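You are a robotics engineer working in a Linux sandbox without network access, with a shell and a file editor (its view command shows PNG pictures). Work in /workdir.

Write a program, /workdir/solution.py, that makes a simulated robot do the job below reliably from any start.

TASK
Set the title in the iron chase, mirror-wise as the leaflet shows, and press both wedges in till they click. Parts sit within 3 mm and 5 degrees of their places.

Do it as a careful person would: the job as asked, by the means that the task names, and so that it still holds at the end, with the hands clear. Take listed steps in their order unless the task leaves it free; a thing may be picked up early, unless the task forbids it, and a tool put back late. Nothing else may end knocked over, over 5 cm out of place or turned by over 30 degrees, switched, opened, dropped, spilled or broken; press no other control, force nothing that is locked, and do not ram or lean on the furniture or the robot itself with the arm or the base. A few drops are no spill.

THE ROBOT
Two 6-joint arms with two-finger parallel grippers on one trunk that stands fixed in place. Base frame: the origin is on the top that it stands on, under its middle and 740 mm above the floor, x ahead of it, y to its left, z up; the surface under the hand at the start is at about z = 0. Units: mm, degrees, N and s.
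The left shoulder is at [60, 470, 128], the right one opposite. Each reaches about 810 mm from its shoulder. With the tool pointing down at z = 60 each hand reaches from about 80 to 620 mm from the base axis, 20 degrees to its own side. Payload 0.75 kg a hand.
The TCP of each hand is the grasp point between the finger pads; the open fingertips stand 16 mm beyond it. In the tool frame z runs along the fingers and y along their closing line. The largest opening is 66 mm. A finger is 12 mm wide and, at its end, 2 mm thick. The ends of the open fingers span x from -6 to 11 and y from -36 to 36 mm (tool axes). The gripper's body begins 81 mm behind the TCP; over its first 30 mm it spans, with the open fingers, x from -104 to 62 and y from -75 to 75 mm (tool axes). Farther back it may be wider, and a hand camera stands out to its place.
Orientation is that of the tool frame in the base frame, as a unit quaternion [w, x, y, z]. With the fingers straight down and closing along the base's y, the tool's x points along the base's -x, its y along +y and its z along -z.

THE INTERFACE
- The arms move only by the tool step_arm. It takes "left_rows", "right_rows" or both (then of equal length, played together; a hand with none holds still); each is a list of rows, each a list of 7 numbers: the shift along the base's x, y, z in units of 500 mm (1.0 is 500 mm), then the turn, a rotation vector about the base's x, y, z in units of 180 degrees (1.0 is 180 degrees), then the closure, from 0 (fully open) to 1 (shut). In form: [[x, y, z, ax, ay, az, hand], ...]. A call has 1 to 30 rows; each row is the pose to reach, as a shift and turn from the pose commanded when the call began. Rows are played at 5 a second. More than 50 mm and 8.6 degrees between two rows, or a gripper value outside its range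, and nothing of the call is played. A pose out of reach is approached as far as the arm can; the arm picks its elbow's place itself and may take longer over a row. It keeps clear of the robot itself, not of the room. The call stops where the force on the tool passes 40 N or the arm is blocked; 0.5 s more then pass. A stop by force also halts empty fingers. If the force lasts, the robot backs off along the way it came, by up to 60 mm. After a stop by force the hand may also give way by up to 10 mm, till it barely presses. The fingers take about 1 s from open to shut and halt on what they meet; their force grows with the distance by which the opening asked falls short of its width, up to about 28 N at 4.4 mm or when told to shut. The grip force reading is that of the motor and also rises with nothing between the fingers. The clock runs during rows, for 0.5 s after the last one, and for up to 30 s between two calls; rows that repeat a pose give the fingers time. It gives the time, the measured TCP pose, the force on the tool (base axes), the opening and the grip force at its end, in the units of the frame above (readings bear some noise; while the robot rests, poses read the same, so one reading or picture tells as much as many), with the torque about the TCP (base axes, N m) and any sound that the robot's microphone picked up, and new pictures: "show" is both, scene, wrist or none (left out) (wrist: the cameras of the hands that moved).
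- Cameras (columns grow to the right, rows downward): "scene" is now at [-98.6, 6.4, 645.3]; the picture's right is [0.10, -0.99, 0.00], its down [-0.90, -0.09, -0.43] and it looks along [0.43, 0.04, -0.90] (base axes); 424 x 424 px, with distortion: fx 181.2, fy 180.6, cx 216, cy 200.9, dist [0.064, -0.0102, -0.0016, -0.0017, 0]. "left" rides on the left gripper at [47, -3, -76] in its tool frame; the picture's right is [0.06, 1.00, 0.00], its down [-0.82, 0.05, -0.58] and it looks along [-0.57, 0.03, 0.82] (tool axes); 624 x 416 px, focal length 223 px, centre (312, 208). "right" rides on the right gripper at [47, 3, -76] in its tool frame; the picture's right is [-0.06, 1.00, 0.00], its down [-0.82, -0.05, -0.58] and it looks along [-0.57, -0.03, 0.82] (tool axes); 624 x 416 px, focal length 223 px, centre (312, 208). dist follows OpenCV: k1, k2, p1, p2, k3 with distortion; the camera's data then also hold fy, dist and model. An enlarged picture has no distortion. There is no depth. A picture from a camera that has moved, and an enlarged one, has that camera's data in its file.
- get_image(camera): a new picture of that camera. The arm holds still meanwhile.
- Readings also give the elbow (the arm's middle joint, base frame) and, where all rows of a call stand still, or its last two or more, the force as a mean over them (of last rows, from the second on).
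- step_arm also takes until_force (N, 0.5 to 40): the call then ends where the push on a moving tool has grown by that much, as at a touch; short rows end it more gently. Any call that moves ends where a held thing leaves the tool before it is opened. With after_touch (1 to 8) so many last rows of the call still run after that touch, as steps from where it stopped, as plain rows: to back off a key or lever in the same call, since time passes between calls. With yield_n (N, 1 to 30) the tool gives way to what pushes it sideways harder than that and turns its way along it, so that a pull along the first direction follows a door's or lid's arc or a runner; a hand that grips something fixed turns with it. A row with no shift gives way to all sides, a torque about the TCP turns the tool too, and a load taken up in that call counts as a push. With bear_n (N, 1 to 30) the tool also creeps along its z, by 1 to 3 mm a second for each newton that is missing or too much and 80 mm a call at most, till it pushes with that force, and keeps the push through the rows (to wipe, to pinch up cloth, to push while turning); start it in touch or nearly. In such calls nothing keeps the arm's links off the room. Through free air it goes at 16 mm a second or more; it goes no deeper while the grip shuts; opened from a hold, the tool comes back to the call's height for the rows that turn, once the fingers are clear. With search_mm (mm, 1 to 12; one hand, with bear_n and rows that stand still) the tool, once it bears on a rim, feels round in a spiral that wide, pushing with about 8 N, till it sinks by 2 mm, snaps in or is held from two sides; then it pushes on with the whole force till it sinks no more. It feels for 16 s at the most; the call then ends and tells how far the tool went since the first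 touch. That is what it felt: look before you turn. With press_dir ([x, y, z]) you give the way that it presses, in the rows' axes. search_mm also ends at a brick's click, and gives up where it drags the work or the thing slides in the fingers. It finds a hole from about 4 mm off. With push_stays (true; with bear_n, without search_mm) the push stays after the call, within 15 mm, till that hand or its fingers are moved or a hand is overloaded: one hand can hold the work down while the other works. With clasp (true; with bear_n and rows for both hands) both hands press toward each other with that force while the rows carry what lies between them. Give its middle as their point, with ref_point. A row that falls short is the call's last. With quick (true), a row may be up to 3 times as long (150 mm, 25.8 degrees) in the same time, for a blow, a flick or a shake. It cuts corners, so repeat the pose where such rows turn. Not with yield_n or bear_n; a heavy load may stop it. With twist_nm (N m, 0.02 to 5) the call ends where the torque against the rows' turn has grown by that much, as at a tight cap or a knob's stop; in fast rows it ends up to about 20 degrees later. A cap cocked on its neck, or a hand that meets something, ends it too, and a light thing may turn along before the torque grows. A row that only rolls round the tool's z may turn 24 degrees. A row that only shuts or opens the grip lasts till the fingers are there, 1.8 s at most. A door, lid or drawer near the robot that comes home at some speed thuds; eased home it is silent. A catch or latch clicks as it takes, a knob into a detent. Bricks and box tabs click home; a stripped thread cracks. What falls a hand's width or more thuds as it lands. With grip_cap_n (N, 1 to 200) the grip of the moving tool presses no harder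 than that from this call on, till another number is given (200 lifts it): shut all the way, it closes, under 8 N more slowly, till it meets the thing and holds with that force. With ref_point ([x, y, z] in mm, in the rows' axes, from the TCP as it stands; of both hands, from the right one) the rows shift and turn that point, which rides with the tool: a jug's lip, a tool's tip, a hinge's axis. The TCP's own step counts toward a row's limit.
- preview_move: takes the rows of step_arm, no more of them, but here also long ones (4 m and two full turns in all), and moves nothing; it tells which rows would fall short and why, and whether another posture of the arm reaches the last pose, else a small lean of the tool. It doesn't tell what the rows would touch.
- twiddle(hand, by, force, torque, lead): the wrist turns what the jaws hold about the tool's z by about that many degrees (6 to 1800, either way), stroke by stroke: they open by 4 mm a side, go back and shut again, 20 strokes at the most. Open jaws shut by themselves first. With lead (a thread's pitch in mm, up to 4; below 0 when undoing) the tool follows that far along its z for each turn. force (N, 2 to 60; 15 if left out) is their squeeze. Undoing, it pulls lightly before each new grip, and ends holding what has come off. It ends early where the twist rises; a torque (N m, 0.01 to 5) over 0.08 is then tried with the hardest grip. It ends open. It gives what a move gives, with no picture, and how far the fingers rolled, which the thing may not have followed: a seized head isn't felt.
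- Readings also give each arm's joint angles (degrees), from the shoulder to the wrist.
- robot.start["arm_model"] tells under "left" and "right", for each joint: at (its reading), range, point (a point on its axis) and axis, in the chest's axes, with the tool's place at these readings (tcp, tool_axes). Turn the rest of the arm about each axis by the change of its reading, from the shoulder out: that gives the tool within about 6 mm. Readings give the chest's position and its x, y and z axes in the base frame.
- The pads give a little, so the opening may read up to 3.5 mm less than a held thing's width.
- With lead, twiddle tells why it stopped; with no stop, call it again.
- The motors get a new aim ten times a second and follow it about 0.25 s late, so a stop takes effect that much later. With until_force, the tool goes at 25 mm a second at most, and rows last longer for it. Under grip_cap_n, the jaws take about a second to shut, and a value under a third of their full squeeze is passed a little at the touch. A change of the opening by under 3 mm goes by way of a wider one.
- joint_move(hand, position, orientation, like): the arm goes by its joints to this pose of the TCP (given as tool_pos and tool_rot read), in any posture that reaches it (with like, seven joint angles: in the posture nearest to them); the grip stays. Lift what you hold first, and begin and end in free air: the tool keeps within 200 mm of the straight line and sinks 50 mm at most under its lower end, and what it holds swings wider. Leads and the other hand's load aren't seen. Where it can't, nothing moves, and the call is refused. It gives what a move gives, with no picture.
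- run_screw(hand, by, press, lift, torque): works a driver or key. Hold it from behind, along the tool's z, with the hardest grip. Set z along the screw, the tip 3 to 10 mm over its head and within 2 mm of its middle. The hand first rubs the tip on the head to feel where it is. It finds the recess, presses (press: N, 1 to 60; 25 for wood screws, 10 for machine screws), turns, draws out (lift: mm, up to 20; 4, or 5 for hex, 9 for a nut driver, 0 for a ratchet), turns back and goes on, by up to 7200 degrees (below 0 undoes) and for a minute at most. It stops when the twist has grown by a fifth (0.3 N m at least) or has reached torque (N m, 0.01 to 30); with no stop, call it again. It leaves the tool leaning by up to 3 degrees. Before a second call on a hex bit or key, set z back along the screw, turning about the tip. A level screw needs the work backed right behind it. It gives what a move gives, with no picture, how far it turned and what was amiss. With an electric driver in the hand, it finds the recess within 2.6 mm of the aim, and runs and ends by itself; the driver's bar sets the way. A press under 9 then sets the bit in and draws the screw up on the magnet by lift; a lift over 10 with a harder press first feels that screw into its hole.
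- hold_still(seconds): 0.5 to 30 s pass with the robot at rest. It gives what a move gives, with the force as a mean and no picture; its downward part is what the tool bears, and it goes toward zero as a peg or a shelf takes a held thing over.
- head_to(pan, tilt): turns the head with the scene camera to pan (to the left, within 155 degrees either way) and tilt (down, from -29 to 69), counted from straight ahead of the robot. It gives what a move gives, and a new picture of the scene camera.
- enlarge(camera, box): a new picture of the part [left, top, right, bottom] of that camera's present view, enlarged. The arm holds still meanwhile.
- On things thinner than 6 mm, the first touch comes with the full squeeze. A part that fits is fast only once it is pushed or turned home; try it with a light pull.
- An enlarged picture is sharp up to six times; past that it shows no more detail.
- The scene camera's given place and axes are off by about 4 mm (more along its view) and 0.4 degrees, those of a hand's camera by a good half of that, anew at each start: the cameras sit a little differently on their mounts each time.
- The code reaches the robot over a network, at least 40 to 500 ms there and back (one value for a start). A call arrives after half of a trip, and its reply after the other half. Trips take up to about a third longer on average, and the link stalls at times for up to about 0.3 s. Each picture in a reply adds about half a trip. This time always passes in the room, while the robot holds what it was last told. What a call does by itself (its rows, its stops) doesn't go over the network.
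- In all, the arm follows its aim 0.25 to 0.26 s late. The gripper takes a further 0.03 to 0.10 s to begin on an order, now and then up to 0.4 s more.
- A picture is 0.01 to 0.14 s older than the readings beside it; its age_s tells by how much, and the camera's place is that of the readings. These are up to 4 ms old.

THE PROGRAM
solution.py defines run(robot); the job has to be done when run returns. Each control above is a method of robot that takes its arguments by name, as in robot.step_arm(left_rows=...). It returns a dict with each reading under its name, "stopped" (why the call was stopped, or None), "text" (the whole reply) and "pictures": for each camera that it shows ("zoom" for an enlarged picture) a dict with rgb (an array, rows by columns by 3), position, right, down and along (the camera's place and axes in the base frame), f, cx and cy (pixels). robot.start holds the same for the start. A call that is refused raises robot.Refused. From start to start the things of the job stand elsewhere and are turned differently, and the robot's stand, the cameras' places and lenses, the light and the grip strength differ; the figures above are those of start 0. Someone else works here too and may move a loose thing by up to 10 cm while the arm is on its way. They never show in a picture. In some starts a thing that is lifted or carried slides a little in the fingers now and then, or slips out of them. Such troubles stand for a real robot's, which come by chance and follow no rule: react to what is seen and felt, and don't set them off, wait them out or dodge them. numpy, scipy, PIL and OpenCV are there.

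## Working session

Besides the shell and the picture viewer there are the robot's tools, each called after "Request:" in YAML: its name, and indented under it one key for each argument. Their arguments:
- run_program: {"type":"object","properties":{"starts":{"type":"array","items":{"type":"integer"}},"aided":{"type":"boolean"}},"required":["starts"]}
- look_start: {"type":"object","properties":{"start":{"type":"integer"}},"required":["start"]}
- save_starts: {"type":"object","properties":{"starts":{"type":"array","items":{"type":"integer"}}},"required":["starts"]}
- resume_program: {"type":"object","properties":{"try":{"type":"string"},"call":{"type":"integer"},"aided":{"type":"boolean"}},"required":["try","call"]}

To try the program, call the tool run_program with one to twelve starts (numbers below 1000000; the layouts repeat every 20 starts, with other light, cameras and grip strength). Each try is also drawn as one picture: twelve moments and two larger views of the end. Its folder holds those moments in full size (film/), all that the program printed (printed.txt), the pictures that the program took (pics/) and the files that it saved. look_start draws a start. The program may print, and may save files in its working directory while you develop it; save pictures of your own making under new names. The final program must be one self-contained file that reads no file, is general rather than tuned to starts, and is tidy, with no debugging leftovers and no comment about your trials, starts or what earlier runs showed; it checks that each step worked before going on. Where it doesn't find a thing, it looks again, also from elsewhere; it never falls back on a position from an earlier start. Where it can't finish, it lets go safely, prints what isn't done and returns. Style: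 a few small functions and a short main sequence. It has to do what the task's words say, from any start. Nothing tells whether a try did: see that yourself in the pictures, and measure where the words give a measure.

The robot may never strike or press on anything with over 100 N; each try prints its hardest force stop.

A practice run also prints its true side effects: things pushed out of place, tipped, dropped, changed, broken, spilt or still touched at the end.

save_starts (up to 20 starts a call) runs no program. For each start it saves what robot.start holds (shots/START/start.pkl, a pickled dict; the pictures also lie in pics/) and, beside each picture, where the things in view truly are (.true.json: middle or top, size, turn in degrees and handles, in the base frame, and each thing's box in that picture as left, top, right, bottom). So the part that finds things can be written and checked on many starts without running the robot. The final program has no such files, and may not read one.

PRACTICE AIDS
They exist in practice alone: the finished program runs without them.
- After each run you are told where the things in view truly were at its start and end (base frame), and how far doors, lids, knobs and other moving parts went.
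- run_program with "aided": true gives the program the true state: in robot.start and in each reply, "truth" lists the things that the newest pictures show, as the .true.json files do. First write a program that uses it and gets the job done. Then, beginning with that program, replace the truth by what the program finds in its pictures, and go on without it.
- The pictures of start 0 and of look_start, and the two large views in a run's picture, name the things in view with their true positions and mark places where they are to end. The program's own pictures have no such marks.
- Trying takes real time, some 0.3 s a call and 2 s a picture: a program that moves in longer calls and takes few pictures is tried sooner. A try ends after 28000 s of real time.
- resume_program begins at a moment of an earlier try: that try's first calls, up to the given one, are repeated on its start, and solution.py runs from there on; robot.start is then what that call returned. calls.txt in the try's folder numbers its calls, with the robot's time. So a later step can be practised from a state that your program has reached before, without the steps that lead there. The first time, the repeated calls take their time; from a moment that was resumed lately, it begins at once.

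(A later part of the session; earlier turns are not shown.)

```bash
cd /workdir; cat src/p1_base.py src/p2_edges.py
```

```text
"""Set the title in the iron chase, mirror-wise, and press both wedges home.

The scene camera finds the parts, the chase and what stands in the way. Every grasp and every
insertion is then steered by the hand camera, which measures part and chase against the hand.
Poses are 4 x 4 matrices; units are mm, degrees, N.
"""
import re
from collections import Counter, namedtuple
from contextlib import suppress
from functools import cache, partial
from itertools import product

import cv2
import numpy as np
from numpy.lib.stride_tricks import sliding_window_view
from scipy.ndimage import gaussian_filter1d, grey_opening, maximum_filter, minimum_filter
from scipy.spatial.transform import Rotation

# ---------------------------------------------------------------------------------------------
# The job. The chase's frame lies under its middle: x toward the red marks, y toward the wide
# channel. A part's frame is the middle of its body, with the chase's axes once it is set.

CHASE = np.array([176.0, 110.0, 18.0])
FLOOR, CHAMFER_FOOT, CHANNEL_END = 8.0, 16.2, 72.4
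TITLE_ROW, ORNAMENT_ROW = 24.0, -28.25
CHANNELS = {TITLE_ROW: 15.7, ORNAMENT_ROW: 11.65}           # middle: half width
MARK_X = (76.2, 84.2)

Kind = namedtuple("Kind", "name size colour turns")         # turns: yaws that look alike
M = Kind("letter M", (29, 30, 20), "yellow", (0,))
U = Kind("letter U", (25, 30, 20), "yellow", (0,))
B = Kind("letter B", (23, 30, 20), "yellow", (0,))
L = Kind("letter L", (21, 30, 20), "yellow", (0,))
A = Kind("letter A", (27, 30, 20), "yellow", (0,))
ROSETTE = Kind("rosette", (22, 22, 20), "yellow", (0, 90, 180, 270))
SPACER = Kind("spacer", (52, 22, 20), "wood", (0, 180))
RED = Kind("red wedge", (16, 30, 22), "red", (0, 180))
ORANGE = Kind("orange wedge", (16, 22, 22), "orange", (0, 180))
KINDS = (M, U, B, L, A, ROSETTE, SPACER, RED, ORANGE)
WEDGES, TAPER = (RED, ORANGE), 0.15                         # a wedge is that much shorter at its foot

Part = namedtuple("Part", "kind pose")
Step = namedtuple("Step", "kind x y")
# In the leaflet's order. A row's first part keeps off the end wall; the next one pushes it there.
STEPS = (Step(M, -54.2, TITLE_ROW), Step(U, -30.2, TITLE_ROW), Step(B, -5.9, TITLE_ROW),
         Step(L, 16.4, TITLE_ROW), Step(A, 40.7, TITLE_ROW), Step(RED, 63.8, TITLE_ROW),
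         Step(SPACER, -42.6, ORNAMENT_ROW), Step(ROSETTE, -8.7, ORNAMENT_ROW),
         Step(SPACER, 28.4, ORNAMENT_ROW), Step(ORANGE, 63.8, ORNAMENT_ROW))


def arc(x, y, rx, ry, first, last):
    return [(x + rx * np.cos(a), y + ry * np.sin(a)) for a in np.radians(np.linspace(first, last, 12))]


STROKE, RELIEF = 3.7, 3.0                                   # a glyph's width and height
GLYPHS = {                                                  # strokes on a type's face, mirrored
    M: [[(-9.5, -10), (-9.5, 10), (0, -4), (9.5, 10), (9.5, -10)]],
    U: [[(-7.1, 10.3)] + arc(0, -3.5, 7.1, 7, 180, 360) + [(7.1, 10.3)]],
    B: [[(6, 0.7), (6, 10.3)] + arc(0, 5.5, 4.8, 4.8, 90, 270) + [(6, 0.7), (6, -10.3)]
        + arc(-0.5, -4.8, 5.6, 5.5, 270, 90)],
    L: [[(5, 10.3), (5, -10.4), (-5.5, -10.4)]],
    A: [[(-8.2, -10.3), (0, 10), (8.2, -10.3)], [(-5, -3.7), (5, -3.7)]],
    ROSETTE: [arc(0, 0, 4.5, 4.5, 0, 360)]
    + [[(5 * np.cos(a), 5 * np.sin(a)), (7.3 * np.cos(a), 7.3 * np.sin(a))] for a in np.arange(8) * np.pi / 4],
}


class Trouble(Exception):
    """A step did not work out; the job goes on from a fresh look."""


# ---------------------------------------------------------------------------------------------
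# Poses

X, Y, Z = np.eye(3)
DOWN = np.diag([-1.0, 1, -1])                               # the fingers point down, closing along y
inv = np.linalg.inv


def unit(v):
    return v / np.maximum(np.linalg.norm(v, axis=-1, keepdims=True), 1e-9)


def pose(position=(0, 0, 0), rotation=np.eye(3)):
    T = np.eye(4)
    T[:3, :3], T[:3, 3] = rotation, position
    return T


def turn(rotvec):
    return Rotation.from_rotvec(rotvec, degrees=True).as_matrix()


def rotvec_of(rotation):
    return Rotation.from_matrix(rotation[:3, :3]).as_rotvec(degrees=True)


def flat(x, y, z=0.0, yaw=0.0):
    return pose((x, y, z), turn(Z * yaw))


def yaw_of(T):
    return np.degrees(np.arctan2(T[1, 0] - T[0, 1], T[0, 0] + T[1, 1]))


def wrap(angle):
    return (angle + 180) % 360 - 180


def moved(T, points):
    return points @ T[:3, :3].T + T[:3, 3]


def shifted(T, shift):
    return pose(shift) @ T


def nudged(T, twist):
    """T, turned about its own origin by twist[3:] and shifted by twist[:3], in the outer axes."""
    return pose(T[:3, 3] + twist[:3], turn(twist[3:]) @ T[:3, :3])


def gap(T, goal):
    """The twist that takes T to goal."""
    return np.r_[goal[:3, 3] - T[:3, 3], rotvec_of(goal[:3, :3] @ T[:3, :3].T)]


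def line(start, goal, shift=25.0, angle=5.5, spin=0.0):
    """Poses in even steps from start to goal, which spin by that much about z on the way."""
    twist = gap(nudged(start, np.r_[0, 0, 0, 0, 0, spin]), goal)
    count = int(max(np.linalg.norm(twist[:3]) / shift, np.linalg.norm(twist[3:] + Z * spin) / angle)) + 1
    return [nudged(nudged(start, np.r_[0, 0, 0, 0, 0, share * spin]), share * twist)
            for share in np.arange(1, count + 1) / count]


def corners(size):
    return np.array([(x, y, z) for x in (-1, 1) for y in (-1, 1) for z in (-1, 1)]) * np.array(size) / 2


# ---------------------------------------------------------------------------------------------
# Pictures, and fitting a known shape to the edges in them

LIGHT, REDNESS, YELLOWNESS = np.eye(3)                      # the three tones of a pixel
WARMTH = REDNESS + 0.4 * YELLOWNESS
GREYNESS = 1.5 * (REDNESS - YELLOWNESS)


def tones(rgb):
    """Log brightness and log colour ratios, counted from those of the green mat."""
    rgb = rgb.astype(np.float32) + 10
    r, g, b = np.log(rgb).transpose(2, 0, 1)
    tone = np.dstack([np.log(rgb.mean(2)), r - g, g - b])
    lit = tone[::3, ::3].reshape(-1, 3)
    lit = lit[lit[:, 0] >= np.percentile(lit[:, 0], 90) - 0.9]
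    mat = np.median(lit[lit[:, 1] <= np.percentile(lit[:, 1], 20)], 0)
    return tone - np.median(lit[np.abs(lit[:, 1] - mat[1]) <= 0.05], 0)


def camera_pose(picture):
    axes = np.column_stack([picture["right"], picture["down"], picture["along"]])
    return pose(picture["position"], Rotation.from_matrix(axes).as_matrix())


def pixels(picture, camera, points):
    seen = moved(inv(camera), points)
    return seen[..., :2] / np.maximum(seen[..., 2:], 1) * picture["f"] + (picture["cx"], picture["cy"])


def finger_outlines(opening):
    """Each finger's outline as the hand's camera sees it, in the tool's frame: down its inner edge,
    across its tip, up its outer edge and round its carrier."""
    outline = np.array([(-12.5, 2.2, -24), (-1.2, -0.4, 15), (8.5, -0.4, 15), (8.5, 1.1, 15), (17.2, 15.8, -24),
                        (18, 120, -24), (-20, 120, -50), (-20, 3.9, -50)])
    return [(outline + Y * opening / 2) * (1, side, 1) for side in (-1, 1)]


class View:
    """A picture without distortion. tool and opening tell where a hand camera's fingers are."""

    def __init__(self, tone, lens, camera, tool=None, opening=0.0):
        self.tone, self.lens, self.camera, self.tool, self.opening = tone, lens, camera, tool, opening
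        hidden = np.pad(np.zeros(np.subtract(tone.shape[:2], 2), np.uint8), 1, constant_values=1)
        if tool is not None:
            cv2.fillPoly(hidden, [np.int32(self.project(moved(tool, finger))) for finger in finger_outlines(opening)], 1)
        self.hidden = cv2.dilate(hidden, np.ones((7, 7))) > 0

    @property
    def eye(self):
        return self.camera[:3, 3]

    def project(self, points):
        return pixels(self.lens, self.camera, points) - 0.5

    def at(self, uv):
        uv = uv.astype(np.float32)
        return cv2.remap(self.tone, uv[..., 0], uv[..., 1], cv2.INTER_LINEAR, borderMode=cv2.BORDER_REPLICATE)

    def plan(self, frame, xs, ys):
        """The tones on a grid in a frame's x-y plane; rows go with xs, columns with ys."""
        grid = np.stack(np.meshgrid(xs, ys, [0.0], indexing="ij"), -1)[:, :, 0]
        return self.at(self.project(moved(frame, grid)))

    def sees(self, points, boxes=()):
        """Which points lie in the picture, and behind neither a finger nor a (pose, size) box."""
        u, v = np.int32(self.project(points).clip(0, np.subtract(self.hidden.shape[::-1], 1))).T
        free = ~self.hidden[v, u]
        for T, size in boxes:
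            eye = moved(inv(T), self.eye)
            ray = moved(inv(T), points) - eye + 1e-9
            planes = (np.array([-1, 1])[:, None, None] * (np.array(size) / 2 + (1, 1, RELIEF)) - eye) / ray
            enters, leaves = planes.min(0).max(1), planes.max(0).min(1)
            free &= (enters > leaves) | (enters > 1)
        return free


def edge(a, b, high, tone, pitch):
    """Points from a to b on an edge where the tone rises in the direction high."""
    a, b = np.array(a, float), np.array(b, float)
    count = max(4, round(np.linalg.norm(b - a) / pitch))
    points = a + (b - a) * ((np.arange(count) + 1) / (count + 1))[:, None]
    return np.hstack([points, np.tile(np.r_[unit(b - a), high, tone], (count, 1))])


def sides(x, y, half_x, half_y):
    """A rectangle's sides as (one end, other end, outward direction)."""
    middle = np.array([x, y, 0.0])
    for out, far, along in ((X, half_x, Y * half_y), (Y, half_y, X * half_x)):
        for sign in (-1, 1):
            yield middle + sign * out * far - along, middle + sign * out * far + along, sign * out


def chase_edges(eye):
    """The chase's edges that show from eye: its outline, the dark channel walls, the red marks."""
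    top, edges = Z * CHASE[2], []
    for a, b, out in sides(0, 0, *CHASE[:2] / 2):
        if (eye - a) @ out > 0.06 * eye[2]:
            inset = top - 0.3 * out - 0.3 * Z
            edges += [edge(a + inset, b + inset, -out, LIGHT + GREYNESS, 3), edge(a, b, 0 * out, LIGHT, 4)]
        else:
            inset = top - 0.1 * out - 0.4 * Z
            edges.append(edge(a + inset, b + inset, -out, GREYNESS, 3))
    for row, half in CHANNELS.items():
        for a, b, out in sides(0, row, CHANNEL_END, half):
            slant, pitch = (a - eye) @ out / eye[2], 4 if out[1] else 2
            if slant > 0.08 or out[0] and slant > -0.6:
                edges.append(edge(a + Z * CHAMFER_FOOT, b + Z * CHAMFER_FOOT, out, LIGHT, pitch))
            if slant > 0.08:
                edges.append(edge(a + Z * FLOOR, b + Z * FLOOR, -out, LIGHT, 1.5 * pitch))
        for a, b, out in sides(np.mean(MARK_X), row, np.ptp(MARK_X) / 2, 8):
            edges.append(edge(a + top, b + top, -out, 0.5 * REDNESS, 2))
    return np.vstack(edges)


def part_edges(kind, eye):
    """A part's edges that show from eye: its outline and its creases. A type's face is dark."""
    half, edges = np.array(kind.size) / 2 - 0.1, []
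    faces = [sign * axis for axis in (X, Y, Z) for sign in (-1, 1)]
    shows = [eye @ face > half @ np.abs(face) for face in faces]
    outline = 0.5 * REDNESS + 0.7 * YELLOWNESS if kind in GLYPHS else REDNESS + 0.2 * LIGHT
    for i, one in enumerate(faces):
        for j, other in enumerate(faces[:i]):
            middle, along = (one + other) * half, np.cross(one, other) * half
            if not along.any() or not (shows[i] or shows[j]):
                continue
            if shows[i] != shows[j]:
                bright = kind is SPACER and one[2] > 0
                edges.append(edge(middle - along, middle + along, -middle, outline + 0.3 * bright * LIGHT, 1.2))
            elif kind not in GLYPHS:
                edges.append(edge(middle - along, middle + along, np.zeros(3), LIGHT, 1.2))
            elif one[2] > 0:
                rim = middle - 0.5 * other + 0.2 * Z
                edges.append(edge(rim - along, rim + along, other, LIGHT + 0.5 * YELLOWNESS, 1.2))
    edges = np.vstack(edges)
    if kind in WEDGES:
        edges[:, 0] *= 1 - TAPER * (0.5 - edges[:, 2] / kind.size[2])
    return edges


def finger_edges(opening, eye):
    """The edges of the dark fingers near their tips."""
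    return np.vstack([edge(finger[k], finger[k + 1], high * np.sign(finger[0, 1]) * Y + (k == 3) * X, LIGHT, 1)
                      for finger in finger_outlines(opening) for k, high in ((0, -1), (1, -1), (3, 1))])


def edge_profiles(view, edges, T, freedom, boxes):
    """For the visible edge points: how each moves across its edge (pixels per unit of freedom),
    the offsets (pixels) searched across it, how strong a fitting edge is at each offset, along
    which axis its edge runs (-1 for a crease, which may be too faint to see), and pixels to the mm."""
    edges = edges(moved(inv(T), view.eye))
    edges = edges[view.sees(moved(T, edges[:, :3]), boxes)]
    if len(edges) < 15:
        return None
    points = moved(T, edges[:, :3])
    uv = view.project(points)
    along = unit(view.project(points + 0.1 * edges[:, 3:6] @ T[:3, :3].T) - uv)
    across = along[:, ::-1] * (1, -1)
    rise = np.sign(((view.project(points + 0.01 * edges[:, 6:9] @ T[:3, :3].T) - uv) * across).sum(1))
    motions = freedom[:, None, :3] + np.cross(np.radians(freedom[:, None, 3:]), points - T[:3, 3])
    slope = ((view.project(points + 0.01 * motions) - uv) * across).sum(2).T / 0.01
    reach = np.clip(3.5 * np.linalg.norm(slope, axis=1).max(), 8, 80) // 1
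    offsets = np.arange(-reach, reach + 0.1, 0.5)
    line = uv[:, None] + across[:, None] * offsets[:, None]
    tone = sum(view.at(line + k * along[:, None]) for k in (-2, -1, 0, 1, 2)) / 5
    step = 6 * gaussian_filter1d(np.einsum("nsc,nc->ns", tone, edges[:, 9:]), 1.6, order=1, mode="nearest")
    strength = np.where(rise[:, None] == 0, np.abs(step), step * rise[:, None])
    axis = np.where(rise == 0, -1, np.abs(edges[:, 3:6]).argmax(1))
    return slope, offsets, strength, axis, view.lens["f"] / moved(inv(view.camera), points)[:, 2]


def edge_peaks(offsets, strength):
    """Where the profiles peak (between samples too), and how much each peak counts."""
    before, after = np.roll(strength, 1, 1), np.roll(strength, -1, 1)
    peak = (strength > before) & (strength >= after) & (strength > 0.04)
    peak[:, [0, -1]] = False
    where = offsets + 0.25 * (after - before) / np.maximum(2 * strength - before - after, 1e-6) * peak
    rival = maximum_filter(strength, (1, 13))
    return where, peak * np.tanh(strength / 0.2) * (strength / np.maximum(rival, 1e-6)) ** 2


def best_guess(slope, offsets, worth):
    """The setting of the freedoms that lays most points on edges, by narrowing random trials."""
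    rng = np.random.default_rng(0)
    count, n = 1200, slope.shape[1]
    trials = 1.3 * rng.standard_normal((3 * count, n))
    for _ in range(6):
        shifts = trials @ slope.T
        blur = np.clip(0.22 * np.median(shifts.std(0)), 0.7, 6)
        near = np.tanh(gaussian_filter1d(worth, 2 * blur, mode="constant") * 5 * blur)
        index = np.rint(2 * (shifts - offsets[0])).astype(int).clip(0, len(offsets) - 1)
        score = near[np.arange(len(slope)), index].mean(1) - 0.004 * (trials ** 2).sum(1)
        best = trials[np.argsort(-score)[:40]]
        spread = 0.6 * (best - best.mean(0)).T @ rng.standard_normal((40, count)) / np.sqrt(40)
        trials = best[rng.integers(40, size=count)] + spread.T
    return best[0]


Fit = namedtuple("Fit", "pose used support doubt")


def freedoms(doubts, frame):
    """Twists of these sizes along and about a frame's axes."""
    return (np.diag(doubts).reshape(6, 2, 3) @ frame[:3, :3].T).reshape(6, 6)


def fit_from(view, edges, start, freedom, boxes, used):
    """One run of fit_edges, which begins with that much of each freedom used."""
    n = len(freedom)
    room = np.eye(n)
    for stage in range(4):
        profiles = edge_profiles(view, edges, nudged(start, used @ freedom), room @ freedom, boxes)
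        if profiles is None:
            return Fit(start, 0 * used, 0.0, np.full(3, 99.0))
        slope, offsets, strength, axis, scale = profiles
        where, worth = edge_peaks(offsets, strength)
        change = best_guess(slope, offsets, worth) if stage < 2 else np.zeros(n)
        rows = np.arange(len(slope))
        for width in ((3, 2, 1.5), (2, 1.5, 1), (1.5, 1, 1), (1, 0.8, 0.8))[stage]:
            miss = where - (slope @ change)[:, None]
            weight = worth / (1 + (miss / width) ** 2) ** 2
            pick = weight.argmax(1)
            miss, weight = miss[rows, pick], weight[rows, pick]
            normal = slope.T @ (slope * weight[:, None]) / (2 * width) ** 2 + room @ room.T
            pull = slope.T @ (weight * miss) / (2 * width) ** 2 - room @ (used + change @ room)
            change = change + np.linalg.solve(normal, pull)
        used = used + change @ room
        spread = room.T @ inv(normal) @ room
        room = np.linalg.cholesky(inv(inv(25 * spread + 0.01 * np.eye(n)) + 4 * np.eye(n))).T
    T = nudged(start, used @ freedom)
    own = freedom[:, :3] @ T[:3, :3]
    on_edge = (np.abs(miss) < np.maximum(1.2 * scale, 2)) & (worth[rows, pick] > 0.25)
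    support = min((on_edge[axis == k].sum() + 2) / (np.sum(axis == k) + 2) for k in (0, 1))
    return Fit(T, used, support, np.sqrt(np.diag(own.T @ spread @ own)))


def fit_edges(view, edges, start, freedom, boxes=(), retries=10):
    """Fit a shape's pose. freedom lists the twists (one standard deviation each) by which it may
    differ from start. Gives the pose, how much of each freedom it took, the share of the visible
    edge points that lie on an edge (the lesser of lengthwise and crosswise), and the doubt (mm)
    left in its position. A poor fit is tried anew from other guesses, with more freedom."""
    best = fit_from(view, edges, start, freedom, boxes, np.zeros(len(freedom)))
    for guess in np.random.default_rng(0).standard_normal((retries, len(freedom))) * np.linspace(0, 0.9, retries)[:, None]:
        if best.support < 0.75:
            fit = fit_from(view, edges, start, 2 * freedom, boxes, guess)
            best = fit._replace(used=2 * fit.used) if fit.support > best.support + 0.12 else best
    return best
```

```bash
cd /workdir; cat src/p3_find.py src/p4_arm.py
```

```text
# ---------------------------------------------------------------------------------------------
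# Finding things with the scene camera

BENCH_X, BENCH_Y = np.arange(-40.0, 620), np.arange(-420.0, 520)
LEAFLET_SLOPE = 2.45
Found = namedtuple("Found", "kind pose score")


def bench_view(robot):
    """Six enlarged pictures, joined into one that looks straight down at one pixel to the mm."""
    wide = robot.head_to(pan=0, tilt=60)["pictures"]["scene"]
    grid = np.stack(np.meshgrid(BENCH_X, BENCH_Y, [0.0], indexing="ij"), -1)[:, :, 0]
    tone, weight = 0, 1e-6
    for v in (-0.13, 0.22):
        for u in (-0.52, -0.1, 0.32):
            box = (np.array([u, v, u, v]) + (-0.25, -0.25, 0.25, 0.25)) * wide["f"] + (wide["cx"], wide["cy"]) * 2
            tile = robot.enlarge(camera="scene", box=[round(b) for b in box])["pictures"]["zoom"]
            view = View(tones(tile["rgb"]), tile, camera_pose(tile))
            uv = view.project(grid)
            share = np.minimum(uv, len(view.tone) - 1 - uv).min(-1, keepdims=True).clip(0, 40)
            tone, weight = tone + share * view.at(uv), weight + share
    eye = view.eye
    lens = dict(f=eye[2], cx=eye[1] - BENCH_Y[0] + 0.5, cy=eye[0] - BENCH_X[0] + 0.5)
    return View(np.float32(tone / weight), lens, pose(eye, np.column_stack([Y, X, -Z])))


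def warm(tone):
    """1 where the tone is that of brass, wood or a wedge, 0 on the mat."""
    return np.clip((tone @ WARMTH - 0.08) / 0.14, 0, 1).astype(np.float32)


def foreign(tone):
    """1 where the tone is not that of the mat."""
    return np.clip((np.hypot(tone[..., 1], 0.5 * tone[..., 2]) - 0.05) / 0.06, 0, 1).astype(np.float32)


def turned_grid(reach, pitch, yaw):
    """A square grid's points, in the axes of a thing that is turned by yaw."""
    ticks = np.arange(-reach, reach + 1, pitch)
    return np.stack(np.meshgrid(ticks, ticks, indexing="ij"), -1) @ turn(Z * yaw)[:2, :2]


def contrast(inside, around):
    return (inside / inside.sum() - around / around.sum()).astype(np.float32)


def peak_of(scores):
    return scores.max(), np.array(np.unravel_index(scores.argmax(), scores.shape))


def find_chase(view):
    """The chase's pose: a slab of its size on the mat, with two red marks at one end."""
    xs, ys = np.arange(-100.0, 640, 3), np.arange(-440.0, 520, 3)
    tone = view.plan(pose(Z * CHASE[2]), xs, ys)
    slab, red = foreign(tone), np.clip((tone[..., 1] - 0.5 * tone[..., 2] - 0.3) / 0.4, 0, 1)
    best = (-1, None)
    for yaw in range(0, 360, 4):
        local = turned_grid(120, 3, yaw)
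        beyond = (np.abs(local) - CHASE[:2] / 2).max(-1)
        off_mark = np.min([(np.abs(local - (np.mean(MARK_X), row)) - (4, 8)).max(-1) for row in CHANNELS], 0)
        scores = cv2.matchTemplate(slab, contrast(beyond < 0, (beyond > 6) & (beyond < 18)), cv2.TM_CCORR)
        scores += 0.5 * cv2.matchTemplate(red, contrast(off_mark < 1, (off_mark > 3) & (off_mark < 6)), cv2.TM_CCORR)
        score, (i, j) = peak_of(scores)
        if score > best[0]:
            best = (score, flat(xs[i] + 120, ys[j] + 120, 0, yaw))
    fit = fit_edges(view, chase_edges, best[1], np.diag([2.5, 2.5, 0.5, 0.1, 0.1, 2]))
    if best[0] < 0.9:
        raise Trouble("the chase is not seen")
    return flat(*fit.pose[:2, 3], 0, yaw_of(fit.pose))


def match_outline(view, warmth, kind, spot):
    """The pose near spot in which a part's silhouette covers most warm pixels and leaves fewest."""
    best = Found(kind, None, -1)
    middle = view.project(spot)
    patch = cv2.getRectSubPix(warmth, (125, 125), tuple(middle))
    for yaw in range(0, 180, 5):
        T = flat(*spot, yaw)
        outline = np.float32(view.project(moved(T, corners(kind.size))) - middle + 48)
        inside = cv2.fillConvexPoly(np.zeros((97, 97), np.uint8), np.int32(cv2.convexHull(outline) * 8), 1, shift=3)
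        around = cv2.dilate(inside, np.ones((9, 9))) - inside
        score, at = peak_of(cv2.matchTemplate(patch, contrast(inside, around), cv2.TM_CCORR))
        if score > best.score:
            best = Found(kind, shifted(T, np.r_[at - 14, 0] * (1 - spot[2] / view.eye[2])), score)
    return best


@cache
def face_patterns(kind):
    """A type's face at many yaws: the yaws, which pixels are face, and the glyph's pattern on them."""
    picture = np.zeros((161, 161), np.float32)
    for stroke in GLYPHS[kind]:
        cv2.polylines(picture, [np.int32(np.rint(np.array(stroke) * 4 + 80))], False, 1, round(4 * STROKE))
    picture = cv2.GaussianBlur(picture, (0, 0), 2.5)
    yaws = np.arange(0, 360 // len(kind.turns), 4)
    local = np.float32([turned_grid(20, 1, yaw).reshape(-1, 2) for yaw in yaws])
    face = np.float32((np.abs(local) < np.array(kind.size[:2]) / 2 - 1).all(-1))
    glyph = cv2.remap(picture, local * 4 + 80, None, cv2.INTER_LINEAR) * face
    return yaws, face, unit(glyph - face * (glyph.sum(1) / face.sum(1))[:, None])


def match_glyph(view, kind, spot, reach=10):
    """The pose near spot in which a type's face correlates best with the picture."""
    yaws, face, glyph = face_patterns(kind)
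    ticks = np.arange(-20.0 - reach, 21 + reach)
    light = view.plan(pose(spot + Z * (kind.size[2] / 2 + 0.8 * RELIEF)), ticks, ticks)[..., 0]
    patches = sliding_window_view(light, (41, 41)).reshape(-1, 41 * 41)
    spread = patches ** 2 @ face.T - (patches @ face.T) ** 2 / face.sum(1)
    score, (at, yaw) = peak_of(patches @ glyph.T / np.sqrt(spread.clip(1)))
    shift = np.array(divmod(at, 2 * reach + 1)) - reach
    return Found(kind, flat(*spot + np.r_[shift, 0], yaws[yaw]), score)


def shows_glyph(view, kind, T):
    """Whether the upright part at T has the face of its kind, the right way round."""
    if kind not in GLYPHS:
        return True
    found = match_glyph(view, kind, T[:3, 3], reach=3)
    return found.score > 0.55 and any(abs(wrap(yaw_of(inv(T) @ found.pose) - yaw)) < 20 for yaw in kind.turns)


def colour_of(tone):
    """The colour of a patch of warm pixels."""
    _, redness, yellowness = np.median(tone, 0)
    if redness > 0.5:
        return "red" if redness - 0.5 * yellowness > 0.8 else "orange"
    return "yellow" if yellowness > 0.8 else "wood"


def find_parts(view, chase, wanted):
    """The likeliest parts on the mat outside the chase; wanted counts them by kind."""
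    warmth = warm(view.tone)
    blob = cv2.GaussianBlur(warmth, (0, 0), 7) - cv2.GaussianBlur(foreign(view.tone), (0, 0), 24)
    found = []
    for i, j in np.argwhere((blob > 0.25) & (blob == maximum_filter(blob, 21))):
        spot = np.array([BENCH_X[i], BENCH_Y[j], 0])
        spot += (view.eye - spot) * 11 / view.eye[2]
        near = np.s_[max(i - 7, 0):i + 8, max(j - 7, 0):j + 8]
        if (np.abs(moved(inv(chase), spot)) < CHASE / 2 + 5)[:2].all() or warmth[near].mean() < 0.5:
            continue
        colour = colour_of(view.tone[near][warmth[near] > 0.5])
        for kind in wanted:
            spot[2] = kind.size[2] / 2
            if kind in GLYPHS:
                found.append(match_glyph(view, kind, spot))
            elif kind.colour == colour:
                found.append(match_outline(view, warmth, kind, spot))
    parts = []
    for kind, T, score in sorted(found, key=lambda part: -part.score):
        apart = all(np.linalg.norm(gap(T, other.pose)[:2]) > 17 for other in parts)
        if score > 0.75 and apart and sum(other.kind == kind for other in parts) < wanted[kind]:
            parts.append(Part(kind, T))
    return parts


def slots(step):
    """The poses, in the chase's frame, in which a step's part looks right."""
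    return [flat(step.x, step.y, FLOOR + step.kind.size[2] / 2, yaw) for yaw in step.kind.turns]


def find_set(view, chase, step):
    """A step's part, posed in the chase's frame, if it is seen in its slot."""
    kind, slot = step.kind, slots(step)[0]
    if kind in GLYPHS:
        found = match_glyph(view, kind, (chase @ slot)[:3, 3], reach=9)
        there = inv(chase) @ found.pose
        right = found.score > 0.75 and any((np.abs(gap(there, T)) < (8, 3, 1, 1, 1, 8)).all() for T in slots(step))
        return Part(kind, there) if right else None
    xs, ys = (np.arange(4 - side / 2, side / 2 - 3) for side in kind.size[:2])
    top = view.plan(chase @ shifted(slot, Z * kind.size[2] / 2), xs, ys).reshape(-1, 3)
    return Part(kind, slot) if warm(top).mean() > 0.9 and colour_of(top) == kind.colour else None


def outline_on_bench(points):
    return np.int32(cv2.convexHull(np.float32(points[:, 1::-1] - (BENCH_Y[0], BENCH_X[0]))))


def standing_heights(view, boxes):
    """How high things may stand on each mm of the bench, the (pose, size) boxes left out.
    Wide things at the back are the wall and the leaflets that lean on it. Any other thing is as
    high as the mat is hidden behind it, and tall only near its front."""
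    hidden = np.uint8(cv2.blur(foreign(view.tone), (5, 5)) > 0.6)
    for T, size in boxes:
        outline = view.project(moved(T, corners(np.add(size, (8, 8, 4)))))
        cv2.fillConvexPoly(hidden, np.int32(cv2.convexHull(np.float32(outline))), 0)
    shadow = View(hidden, view.lens, view.camera)
    above, below = ([shadow.plan(pose(Z * z), BENCH_X, BENCH_Y) for z in levels] for levels in (range(0, 200, 5), range(-45, 0, 5)))
    heights = np.minimum(5.0 * np.minimum.accumulate(above).sum(0), 95 - 55 * np.min(below, 0))
    heights[:, :45] = 95 * (heights[:, :45] > 0)            # what these hide is off the map
    back = cv2.morphologyEx(np.min(above, 0) * (BENCH_X > 250)[:, None], cv2.MORPH_OPEN, np.ones((1, 71)))
    foot = np.where(back.any(0), back.argmax(0), len(back))
    wall = int(np.percentile(foot, 85))
    heights[np.arange(len(back))[:, None] > minimum_filter(foot, 31) - 4] = 0
    flank = maximum_filter(foot, 9) - minimum_filter(foot, 9) > 7
    foot = grey_opening(np.where(flank, wall, foot), 45)
    heights = heights.clip(min=LEAFLET_SLOPE * (np.arange(len(back))[:, None] - minimum_filter(foot, 21) + 2))
    heights[wall:] = 400
    return heights


# ---------------------------------------------------------------------------------------------
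# An arm: soft joints with friction, readings that are off, and a camera that tells by how much

JOINTS = [0, 1, 3, 4, 5, 6]
JOINT_DOUBT = np.array([0.7, 1, 1, 2, 2.5, 4])              # how far a joint may be from its reading
SAG = np.array([0, 0.14, 0.11, 0, 0, 0])                    # a command must lead its joint by this times its lever,
FRICTION = np.array([0.17, 0.7, 0.45, 0.15, 0.1, 0.28])     # and this much more the way that it moves
WIDEST, FINGERTIP = 66.0, np.array([2.5, 0, 16])
HAND_VIEW = [84, 0, 540, 304]                               # the fingers and what lies below them
SIDE_ROOM = {"left": 60, "right": 200}                      # for the upper arm: a wall stands at the left


def swing(q):
    """How far the top of the upper arm leans out to the robot's side at these joint angles."""
    return -300 * np.sin(np.radians(q[:2])).prod()


class Ear:
    """Notes in which steps a wedge was heard to snap home, and not to pop out again."""

    def __init__(self):
        self.step, self.clicked = None, set()

    def listen(self, reply):
        for sound in re.findall("snap|pop", str(reply.get("heard"))):
            (self.clicked.add if sound == "snap" else self.clicked.discard)(self.step)


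class Arm:
    def __init__(self, robot, side, ear):
        self.robot, self.side, self.ear = robot, side, ear
        model, chest = robot.start["arm_model"][side], np.array(robot.start["chest position"])
        self.at, self.limits = np.array(model["at"])[JOINTS], np.array(model["range"])[JOINTS]
        self.axes, self.pivots = unit(np.array(model["axis"])[JOINTS]), np.array(model["point"])[JOINTS] + chest
        self.home = pose(model["tcp"] + chest, Rotation.from_matrix(np.transpose(model["tool_axes"])).as_matrix())
        self.trim, self.looked_from = np.zeros(6), np.zeros(3)
        self.error, self.doubt = np.zeros(6), 1.0           # true minus read joints; share of JOINT_DOUBT
        self.closure, self.load = 0.0, None                 # load: the held Part, posed in the tool's frame
        self.read(robot.start)
        self.camera = self.camera_mount(robot.start["pictures"][side])
        self.anchor()

    def camera_mount(self, picture):
        """The camera's pose in the tool's frame, corrected by where it sees the fingers."""
        view = View(tones(picture["rgb"]), picture, inv(self.tool) @ camera_pose(picture))
        fit = fit_edges(view, partial(finger_edges, self.opening), np.eye(4), np.diag([2.5, 2.5, 2.5, 0.2, 0.2, 0.2]), retries=0)
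        return inv(fit.pose) @ view.camera if fit.support > 0.6 else view.camera

    def forward(self, q):
        """The tool's pose at joint angles q, and its twist for a degree of each joint."""
        T, axes, pivots = np.eye(4), [], []
        for rotation, axis, pivot in zip(turn(self.axes * (q - self.at)[:, None]), self.axes, self.pivots):
            axes.append(T[:3, :3] @ axis)
            pivots.append(moved(T, pivot))
            T = T @ pose(pivot - rotation @ pivot, rotation)
        T = T @ self.home
        return T, np.hstack([np.radians(np.cross(axes, T[:3, 3] - pivots)), axes])

    def joints(self, goal, q=None):
        """The joint angles for a tool pose, found from q on; None if it is out of reach."""
        fresh, q = q is None, self.at if q is None else q
        for _ in range(20):
            T, twists = self.forward(q)
            step = np.linalg.solve(twists.T, gap(T, goal))
            q = q + step / max(1, np.abs(step[:5]).max() / 25)
            if np.abs(step).max() < 0.05:
                return wrap(q) if fresh else q
        return None

    def reaches(self, q):
        """Whether these joint angles keep away from the joints' ends, a straight elbow and the wall."""
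        return (q is not None and (np.abs(q - self.limits.mean(1)) < np.ptp(self.limits, axis=1) / 2 - 9).all()
                and q[2] > 28 and swing(q) < SIDE_ROOM[self.side] - 15)

    def read(self, reply):
        w, *xyz = reply[self.side + "_tool_rot"]
        reading = pose(reply[self.side + "_tool_pos"], Rotation.from_quat([*xyz, w]).as_matrix())
        q = np.array(reply[self.side + "_joint angles"])[JOINTS]
        finer = self.joints(reading, q)
        self.q, self.opening = q if finer is None else finer, reply[self.side + "_grip_width"]
        self.ear.listen(reply)

    @property
    def tool(self):
        """Where the tool truly is, as far as known."""
        return self.forward(self.q + self.error)[0]

    def lead(self, q, way):
        """The command that brings the joints to rest at q when they come that way."""
        return q + SAG * self.forward(q)[1][:, 2] + self.trim + way * FRICTION

    def commands(self, path):
        """The commands that lead the tool along a path of poses against sag and friction, and
        the way that each joint moves last."""
        q, way, commands = self.q, np.zeros(6), []
        for T in path:
            goal = self.joints(T, q + self.error)
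            if goal is None:
                raise Trouble("a pose is out of reach")
            step = goal - self.error - q
            way, q = np.where(np.abs(step) > 0.04, (np.sign(step), q + step), (way, q))
            commands.append(self.lead(q, way))
        return commands, way

    def rows(self, poses):
        rows, last = [], np.zeros(3)
        for T in poses:
            shift, spin = gap(self.command, T).reshape(2, 3)
            last = min(spin, spin - 360 * unit(spin), key=lambda way: np.linalg.norm(way - last))
            rows.append([*shift / 500, *last / 180, self.closure])
        return {self.side + "_rows": rows}

    def objection(self, path):
        """Why the robot would not play this path, or None."""
        try:
            commands = self.commands(path)[0]
        except Trouble as trouble:
            return str(trouble)
        if max(map(swing, commands)) > max(SIDE_ROOM[self.side], swing(self.q) + 5):
            return "the upper arm would swing out"
        poses = [self.forward(q)[0] for q in commands[::-(len(commands) // 30 + 1)][::-1]]
        text = self.robot.preview_move(**self.rows(poses))["text"]
        return text if "fall short" in text else None

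    def play(self, poses, **options):
        poses = [T for a, b in zip([self.command] + poses, poses) for T in line(a, b, 48, 8.3)]
        for first in range(0, len(poses), 20):
            reply = self.robot.step_arm(**self.rows(poses[first:first + 20]), **options)
            self.command = poses[:first + 20][-1]
            self.read(reply)
            if reply["stopped"]:
                self.anchor()
                raise Trouble(f"the {self.side} arm was stopped")
        return reply

    def follow(self, path, touching=False):
        """Move along a path. In free air, learn the sag from where the joints stop."""
        if self.objection(path):
            raise Trouble(f"the {self.side} arm can't go there")
        (commands, way), before = self.commands(path), self.q
        self.play([self.forward(q)[0] for q in commands + commands[-1:]])
        if not touching:
            share = min(0.25 + np.abs(self.q - before)[1:3].max() / 50, 0.7)
            self.trim += share * np.abs(way) * (commands[-1] - self.lead(self.q, way)).clip(-0.8, 0.8)

    def go(self, goal, step=10.0, touching=False):
        self.follow(line(self.tool, goal, step, step / 4), touching)

    def is_at(self, goal, slack):
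        """Whether the tool is within slack mm of a pose, and about as near in degrees."""
        return (np.abs(gap(self.tool, goal)) < slack * np.array([1, 1, 1.5, 1, 1, 0.8])).all()

    def settle(self, goal, slack):
        for _ in range(4):
            if not self.is_at(goal, slack):
                self.go(goal)

    def grip(self, opening):
        self.closure = float(np.clip(1 - opening / WIDEST, 0, 1))
        self.play([self.command] * 2)

    def anchor(self):
        """Make the command known again, after a stop or at the start, by giving it in full."""
        self.command = self.forward(self.lead(self.q, 0))[0]
        *xyz, w = Rotation.from_matrix(self.command[:3, :3]).as_quat()
        self.read(self.robot.joint_move(hand=self.side, position=list(self.command[:3, 3]), orientation=[w, *xyz]))

    def look(self):
        picture = self.robot.enlarge(camera=self.side, box=HAND_VIEW)["pictures"]["zoom"]
        return View(tones(picture["rgb"]), picture, self.tool @ self.camera, self.tool, self.opening)

    def locate(self, view, edges, start, boxes, first):
        """Fit a thing on the bench in the hand's view, which also tells the joints' errors. Gives
        its pose, or None. first: whether the last look was at something else."""
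        way = np.linalg.norm(view.tool[:3, 3] - self.looked_from)
        doubt = JOINT_DOUBT * (self.doubt if first else 0.1 + way / 600)
        twists = -self.forward(self.q + self.error)[1] * doubt[:, None]
        twists[:, :3] += np.cross(np.radians(twists[:, 3:]), start[:3, 3] - view.tool[:3, 3])
        own = np.diag([3, 3, 1, 0.2, 0.2, 2.5] if first else [0.6, 0.6, 0.4, 0.1, 0.1, 0.4])
        fit = fit_edges(view, edges, start, np.vstack([twists, own]), boxes)
        if fit.support < (0.55 if first else 0.4) or first and fit.doubt.max() > 2.5:
            return None
        self.error += fit.used[:6] * doubt
        self.looked_from = view.tool[:3, 3]
        if edges is chase_edges:                            # only a thing that large tells all six errors
            self.doubt = 0.45
        found = self.tool @ inv(view.tool) @ fit.pose
        view.tool, view.camera = self.tool, self.tool @ self.camera
        return found

    def check_load(self, view):
        """Measure how the held part sits in the fingers: as before, slid, or turned square to them.
        False if it is not seen."""
        kind, held = self.load
        skew = (np.degrees(np.arctan2(held[1, 1], held[1, 0])) + 45) % 90 - 45
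        narrow, wide, square = [1, 0.6, 1, 0.4, 2, 0.4], [5, 0.5, 5, 0.4, 10, 4], held @ flat(0, 0, 0, skew)
        for start, doubts, enough in ((held, narrow, 0.7), (held, wide, 0.85), (square, wide, 0.85), (held, narrow, 0.45)):
            fit = fit_edges(view, partial(part_edges, kind), view.tool @ start, freedoms(doubts, view.tool), retries=0)
            if fit.support > enough and np.abs(fit.used).max() < 4:
                self.load = Part(kind, inv(view.tool) @ fit.pose)
                return True
        return False
```

```bash
cd /workdir; cat src/p5_plan.py
```

```text
# ---------------------------------------------------------------------------------------------
# The bench, and ways across it

HOVER = 45.0                                                # over a part, to look and to carry
MAST, MAST_RADIUS = (-15, 0), 28
MARGINS = (8, 5, 2)                                         # round standing things: as wide as can be had


def hand_points(opening):
    """Points on the outside of the fingers, the gripper's body and the wrist, in the tool's frame."""
    fingers = [(2.5 + x * wide, side * (opening / 2 + thick * out), z) for x in (-1, 1) for side in (-1, 1) for out in (0, 1)
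               for z, wide, thick in ((16, 7, 2), (10, 8, 4), (3, 9, 7), (-10, 12, 12), (-24, 17, 17), (-42, 24, 24), (-54, 27, 26))]
    rail = product((-24, 0, 24), np.linspace(-75, 75, 13), (-72, -100))
    camera = product((38, 52, 66), (-15, 0, 15), (-73, -95))
    housing = product(np.linspace(-104, -30, 6), (-24, 0, 24), (-98, -140))
    wrist = product((-33, 33), (-33, 33), (-140, -180, -230))
    return np.array([*fingers, *rail, *camera, *housing, *wrist])


def grown(heights, margin):
    return cv2.dilate(np.float32(heights), cv2.getStructuringElement(cv2.MORPH_ELLIPSE, (2 * margin + 1,) * 2))


class Bench:
    """Where the chase and the parts are, and what stands around them."""

    def __init__(self, view):
        self.chase = find_chase(view)
        self.set = {step: part for step in STEPS if (part := find_set(view, self.chase, step))}
        self.loose = find_parts(view, self.chase, Counter(step.kind for step in STEPS if step not in self.set))
        self.standing, self.margin = standing_heights(view, self.boxes()), MARGINS[0]
        self.standing[np.hypot(*np.meshgrid(BENCH_Y - MAST[1], BENCH_X - MAST[0])) < MAST_RADIUS] = 400

    def set_boxes(self):
        return [(self.chase @ part.pose, part.kind.size) for part in self.set.values()]

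    def boxes(self, without=None):
        loose = [(part.pose, part.kind.size) for part in self.loose if part is not without]
        return [(self.chase @ pose(Z * CHASE[2] / 2), CHASE)] + self.set_boxes() + loose

    def heights(self, without=None):
        """How high things stand on each mm of the bench."""
        heights = grown(self.standing, self.margin)
        for T, size in self.boxes(without):
            points = moved(T, corners(np.add(size, (5, 5, 2 * RELIEF))))
            inside = cv2.fillConvexPoly(np.zeros(heights.shape, np.uint8), outline_on_bench(points), 1) > 0
            heights[inside] = heights[inside].clip(min=points[:, 2].max())
        return heights


def clearance(heights, points):
    """How far the lowest of the points lies above what stands under it."""
    i, j = np.rint(points[:, :2] - (BENCH_X[0], BENCH_Y[0])).astype(int).clip(0, np.array(heights.shape) - 1).T
    return (points[:, 2] - heights[i, j]).min()


def ways(arm, start, goal, levels=(0, 25, 50, 80, 120), middles=(None, 230, 290, 170, 340)):
    """Paths between two tool poses: low before high, straight before round by the bench's middle."""
    end = arm.joints(goal)
    if end is None:
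        return
    spin = (end - arm.q - arm.error)[[0, 5]] @ arm.axes[[0, 5], 2]
    for level, *xs in sorted(product(levels, middles, middles), key=lambda way: way[0] + 60 * (way[1] != way[2])):
        z = min(start[2, 3], goal[2, 3]) + level
        first, last = (shifted(T, Z * max(z - T[2, 3], 0)) for T in (start, goal))
        out, back = (T if x is None else shifted(T, X * (x - T[0, 3])) for T, x in zip((first, last), xs))
        legs = ((start, first, 0), (first, out, 0), (out, back, spin), (back, last, 0), (last, goal, 0))
        yield [T for a, b, turning in legs if turning or not np.allclose(a, b) for T in line(a, b, spin=turning) + [b]]


def travel(arm, bench, goal):
    """Take the hand and its load to a pose by a clear way, which keeps wider off things in between."""
    start, points, near = arm.tool, hand_points(arm.opening), bench.heights()
    far = grown(near, 14)
    if arm.load:
        points = np.vstack([points, moved(arm.load.pose, corners(arm.load.kind.size))])
    needed = min(12, *(clearance(near, moved(T, points)) - 3 for T in (start, goal)))

    def clear(T):
        between = min(np.linalg.norm((T - end)[:2, 3]) for end in (start, goal)) > 30
        return clearance(far if between else near, moved(T, points)) >= needed

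    for path in ways(arm, start, goal):
        if all(clear(T) for a, b in zip([start] + path, path) for T in line(a, b, 10, 3)) and not arm.objection(path):
            return arm.follow(path)
    raise Trouble(f"no clear way for the {arm.side} arm")


# ---------------------------------------------------------------------------------------------
# Choosing a grip

GRIP_DEPTH = 8.5                                            # fingertips under a part's top
Grip = namedtuple("Grip", "arm kind yaw lean")              # the hand's yaw and lean on an upright part


def hold_of(grip):
    """The tool's pose in the part's frame."""
    height = grip.kind.size[2] / 2 - GRIP_DEPTH + 0.1 * abs(grip.lean)
    return pose(Z * height, turn(Z * grip.yaw) @ turn(Y * grip.lean) @ DOWN) @ pose(-FINGERTIP - X * 0.1 * grip.lean)


def skew_of(grip):
    return abs((grip.yaw + 45) % 90 - 45)


def width_of(grip):
    return grip.kind.size[1 - round(grip.yaw / 90) % 2]


def opening_for(grip):
    return width_of(grip) + 13 + 0.4 * skew_of(grip)


def oddness(grip):
    return abs(grip.lean) + skew_of(grip)


def strain(grip, at):
    """A cost for holding a part there: an odd grip, a long reach, a wrist far round."""
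    q = grip.arm.joints(at @ hold_of(grip))
    return oddness(grip) + max(55 - q[2], 0) / 3 + max(abs(q[5]) - 120, 0) / 10


def has_room(arm, heights, tool, opening):
    """Whether the arm reaches a pose from above, and the things around leave the hand room."""
    return (opening <= WIDEST and clearance(heights, moved(tool, hand_points(opening))) > 2
            and all(arm.reaches(arm.joints(shifted(tool, Z * lift))) for lift in (0, HOVER + 10)))


def can_hold(grip, heights, at):
    return has_room(grip.arm, heights, at @ hold_of(grip), opening_for(grip))


def may_go(arm, tool, margin):
    """Whether the robot's own body leaves the hand room at a pose; the other arm will make way."""
    tool = shifted(tool, -margin * unit(tool[:3, 3]))
    paths = ways(arm, arm.tool, shifted(tool, Z * HOVER), [0], [230, 320])
    return any(not why or "other arm" in why for why in (arm.objection(path + [tool]) for path in paths))


def may_hold(grip, at, margin=5):
    return may_go(grip.arm, at @ hold_of(grip), margin)


def free_spots(heights, kind):
    """Upright poses on the open bench, roomy ones near its middle first."""
    room = cv2.distanceTransform(np.uint8(heights == 0), cv2.DIST_L2, 5)
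    spots = {(x, y): room[int(x - BENCH_X[0]), int(y - BENCH_Y[0])] for x in range(120, 380, 20) for y in range(-200, 201, 20)}
    for x, y in sorted(spots, key=lambda spot: np.hypot(spot[0] - 200, spot[1]) / 8 - min(spots[spot], 50)):
        if spots[x, y] > max(kind.size) / 2 + 14:
            yield from (flat(x, y, kind.size[2] / 2, yaw) for yaw in range(0, 360, 45))


def square_grips(arms, kind):
    return [Grip(*way) for way in product(arms, [kind], (0, 90, 180, 270), (0, 12, -12, 24, -24))]


def setting_grips(arms, bench, step, failed):
    """(cost, grip, slot) for the grips across the channel that have room at a step's slot, best first."""
    standing = grown(bench.standing, bench.margin)
    return sorted(((strain(grip, bench.chase @ slot) + 10 * failed[grip], grip, slot)
                   for grip, slot in product(square_grips(arms, step.kind), slots(step))
                   if abs((slot @ hold_of(grip))[1, 1]) > 0.9 and can_hold(grip, standing, bench.chase @ slot)),
                  key=lambda way: way[0])


def plan(arms, bench, part, step, failed):
    """How to move a part: (grip, slot, None), or (grip, None, spot) where it has to be put down
    on a spot from which another grip takes it to its slot. failed counts grips that went wrong."""
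    heights, sets = bench.heights(without=part), setting_grips(arms, bench, step, failed)
    takes = {grip: strain(grip, part.pose) for grip in square_grips(arms, part.kind) if can_hold(grip, heights, part.pose)}
    for cost, grip, slot in sorted(sets, key=lambda way: way[0] + takes.get(way[1], 0)):
        if cost + takes.get(grip, 99) < 55 and may_hold(grip, part.pose) and may_hold(grip, bench.chase @ slot):
            return grip, slot, None
    second = next((grip for _, grip, slot in sets if may_hold(grip, bench.chase @ slot)), None)
    every = [Grip(*way) for way in product(arms, [part.kind], range(0, 360, 5), range(-36, 37, 6))]
    for first in sorted(every, key=lambda grip: takes.get(grip, 10 + oddness(grip)) + 10 * failed[grip]):
        if second and can_hold(first, heights, part.pose) and may_hold(first, part.pose):
            for spot in free_spots(heights, part.kind):
                if all(can_hold(grip, heights, spot) and strain(grip, spot) < oddness(grip) + 5 for grip in (first, second)):
                    if may_hold(first, spot, 20) and may_hold(second, spot, 20):
                        return first, None, spot
    return None


def choose(arms, bench, step, failed):
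    """A part for a step and the plan for it, with the widest margin that allows one."""
    parts = [part for part in reversed(bench.loose) if part.kind == step.kind]
    if not parts:
        raise Trouble(f"the {step.kind.name} is not seen")
    for bench.margin, part in product(MARGINS, parts):
        if way := plan(arms, bench, part, step, failed):
            return part, *way
    raise Trouble(f"no way to bring the {step.kind.name} to its place")
```

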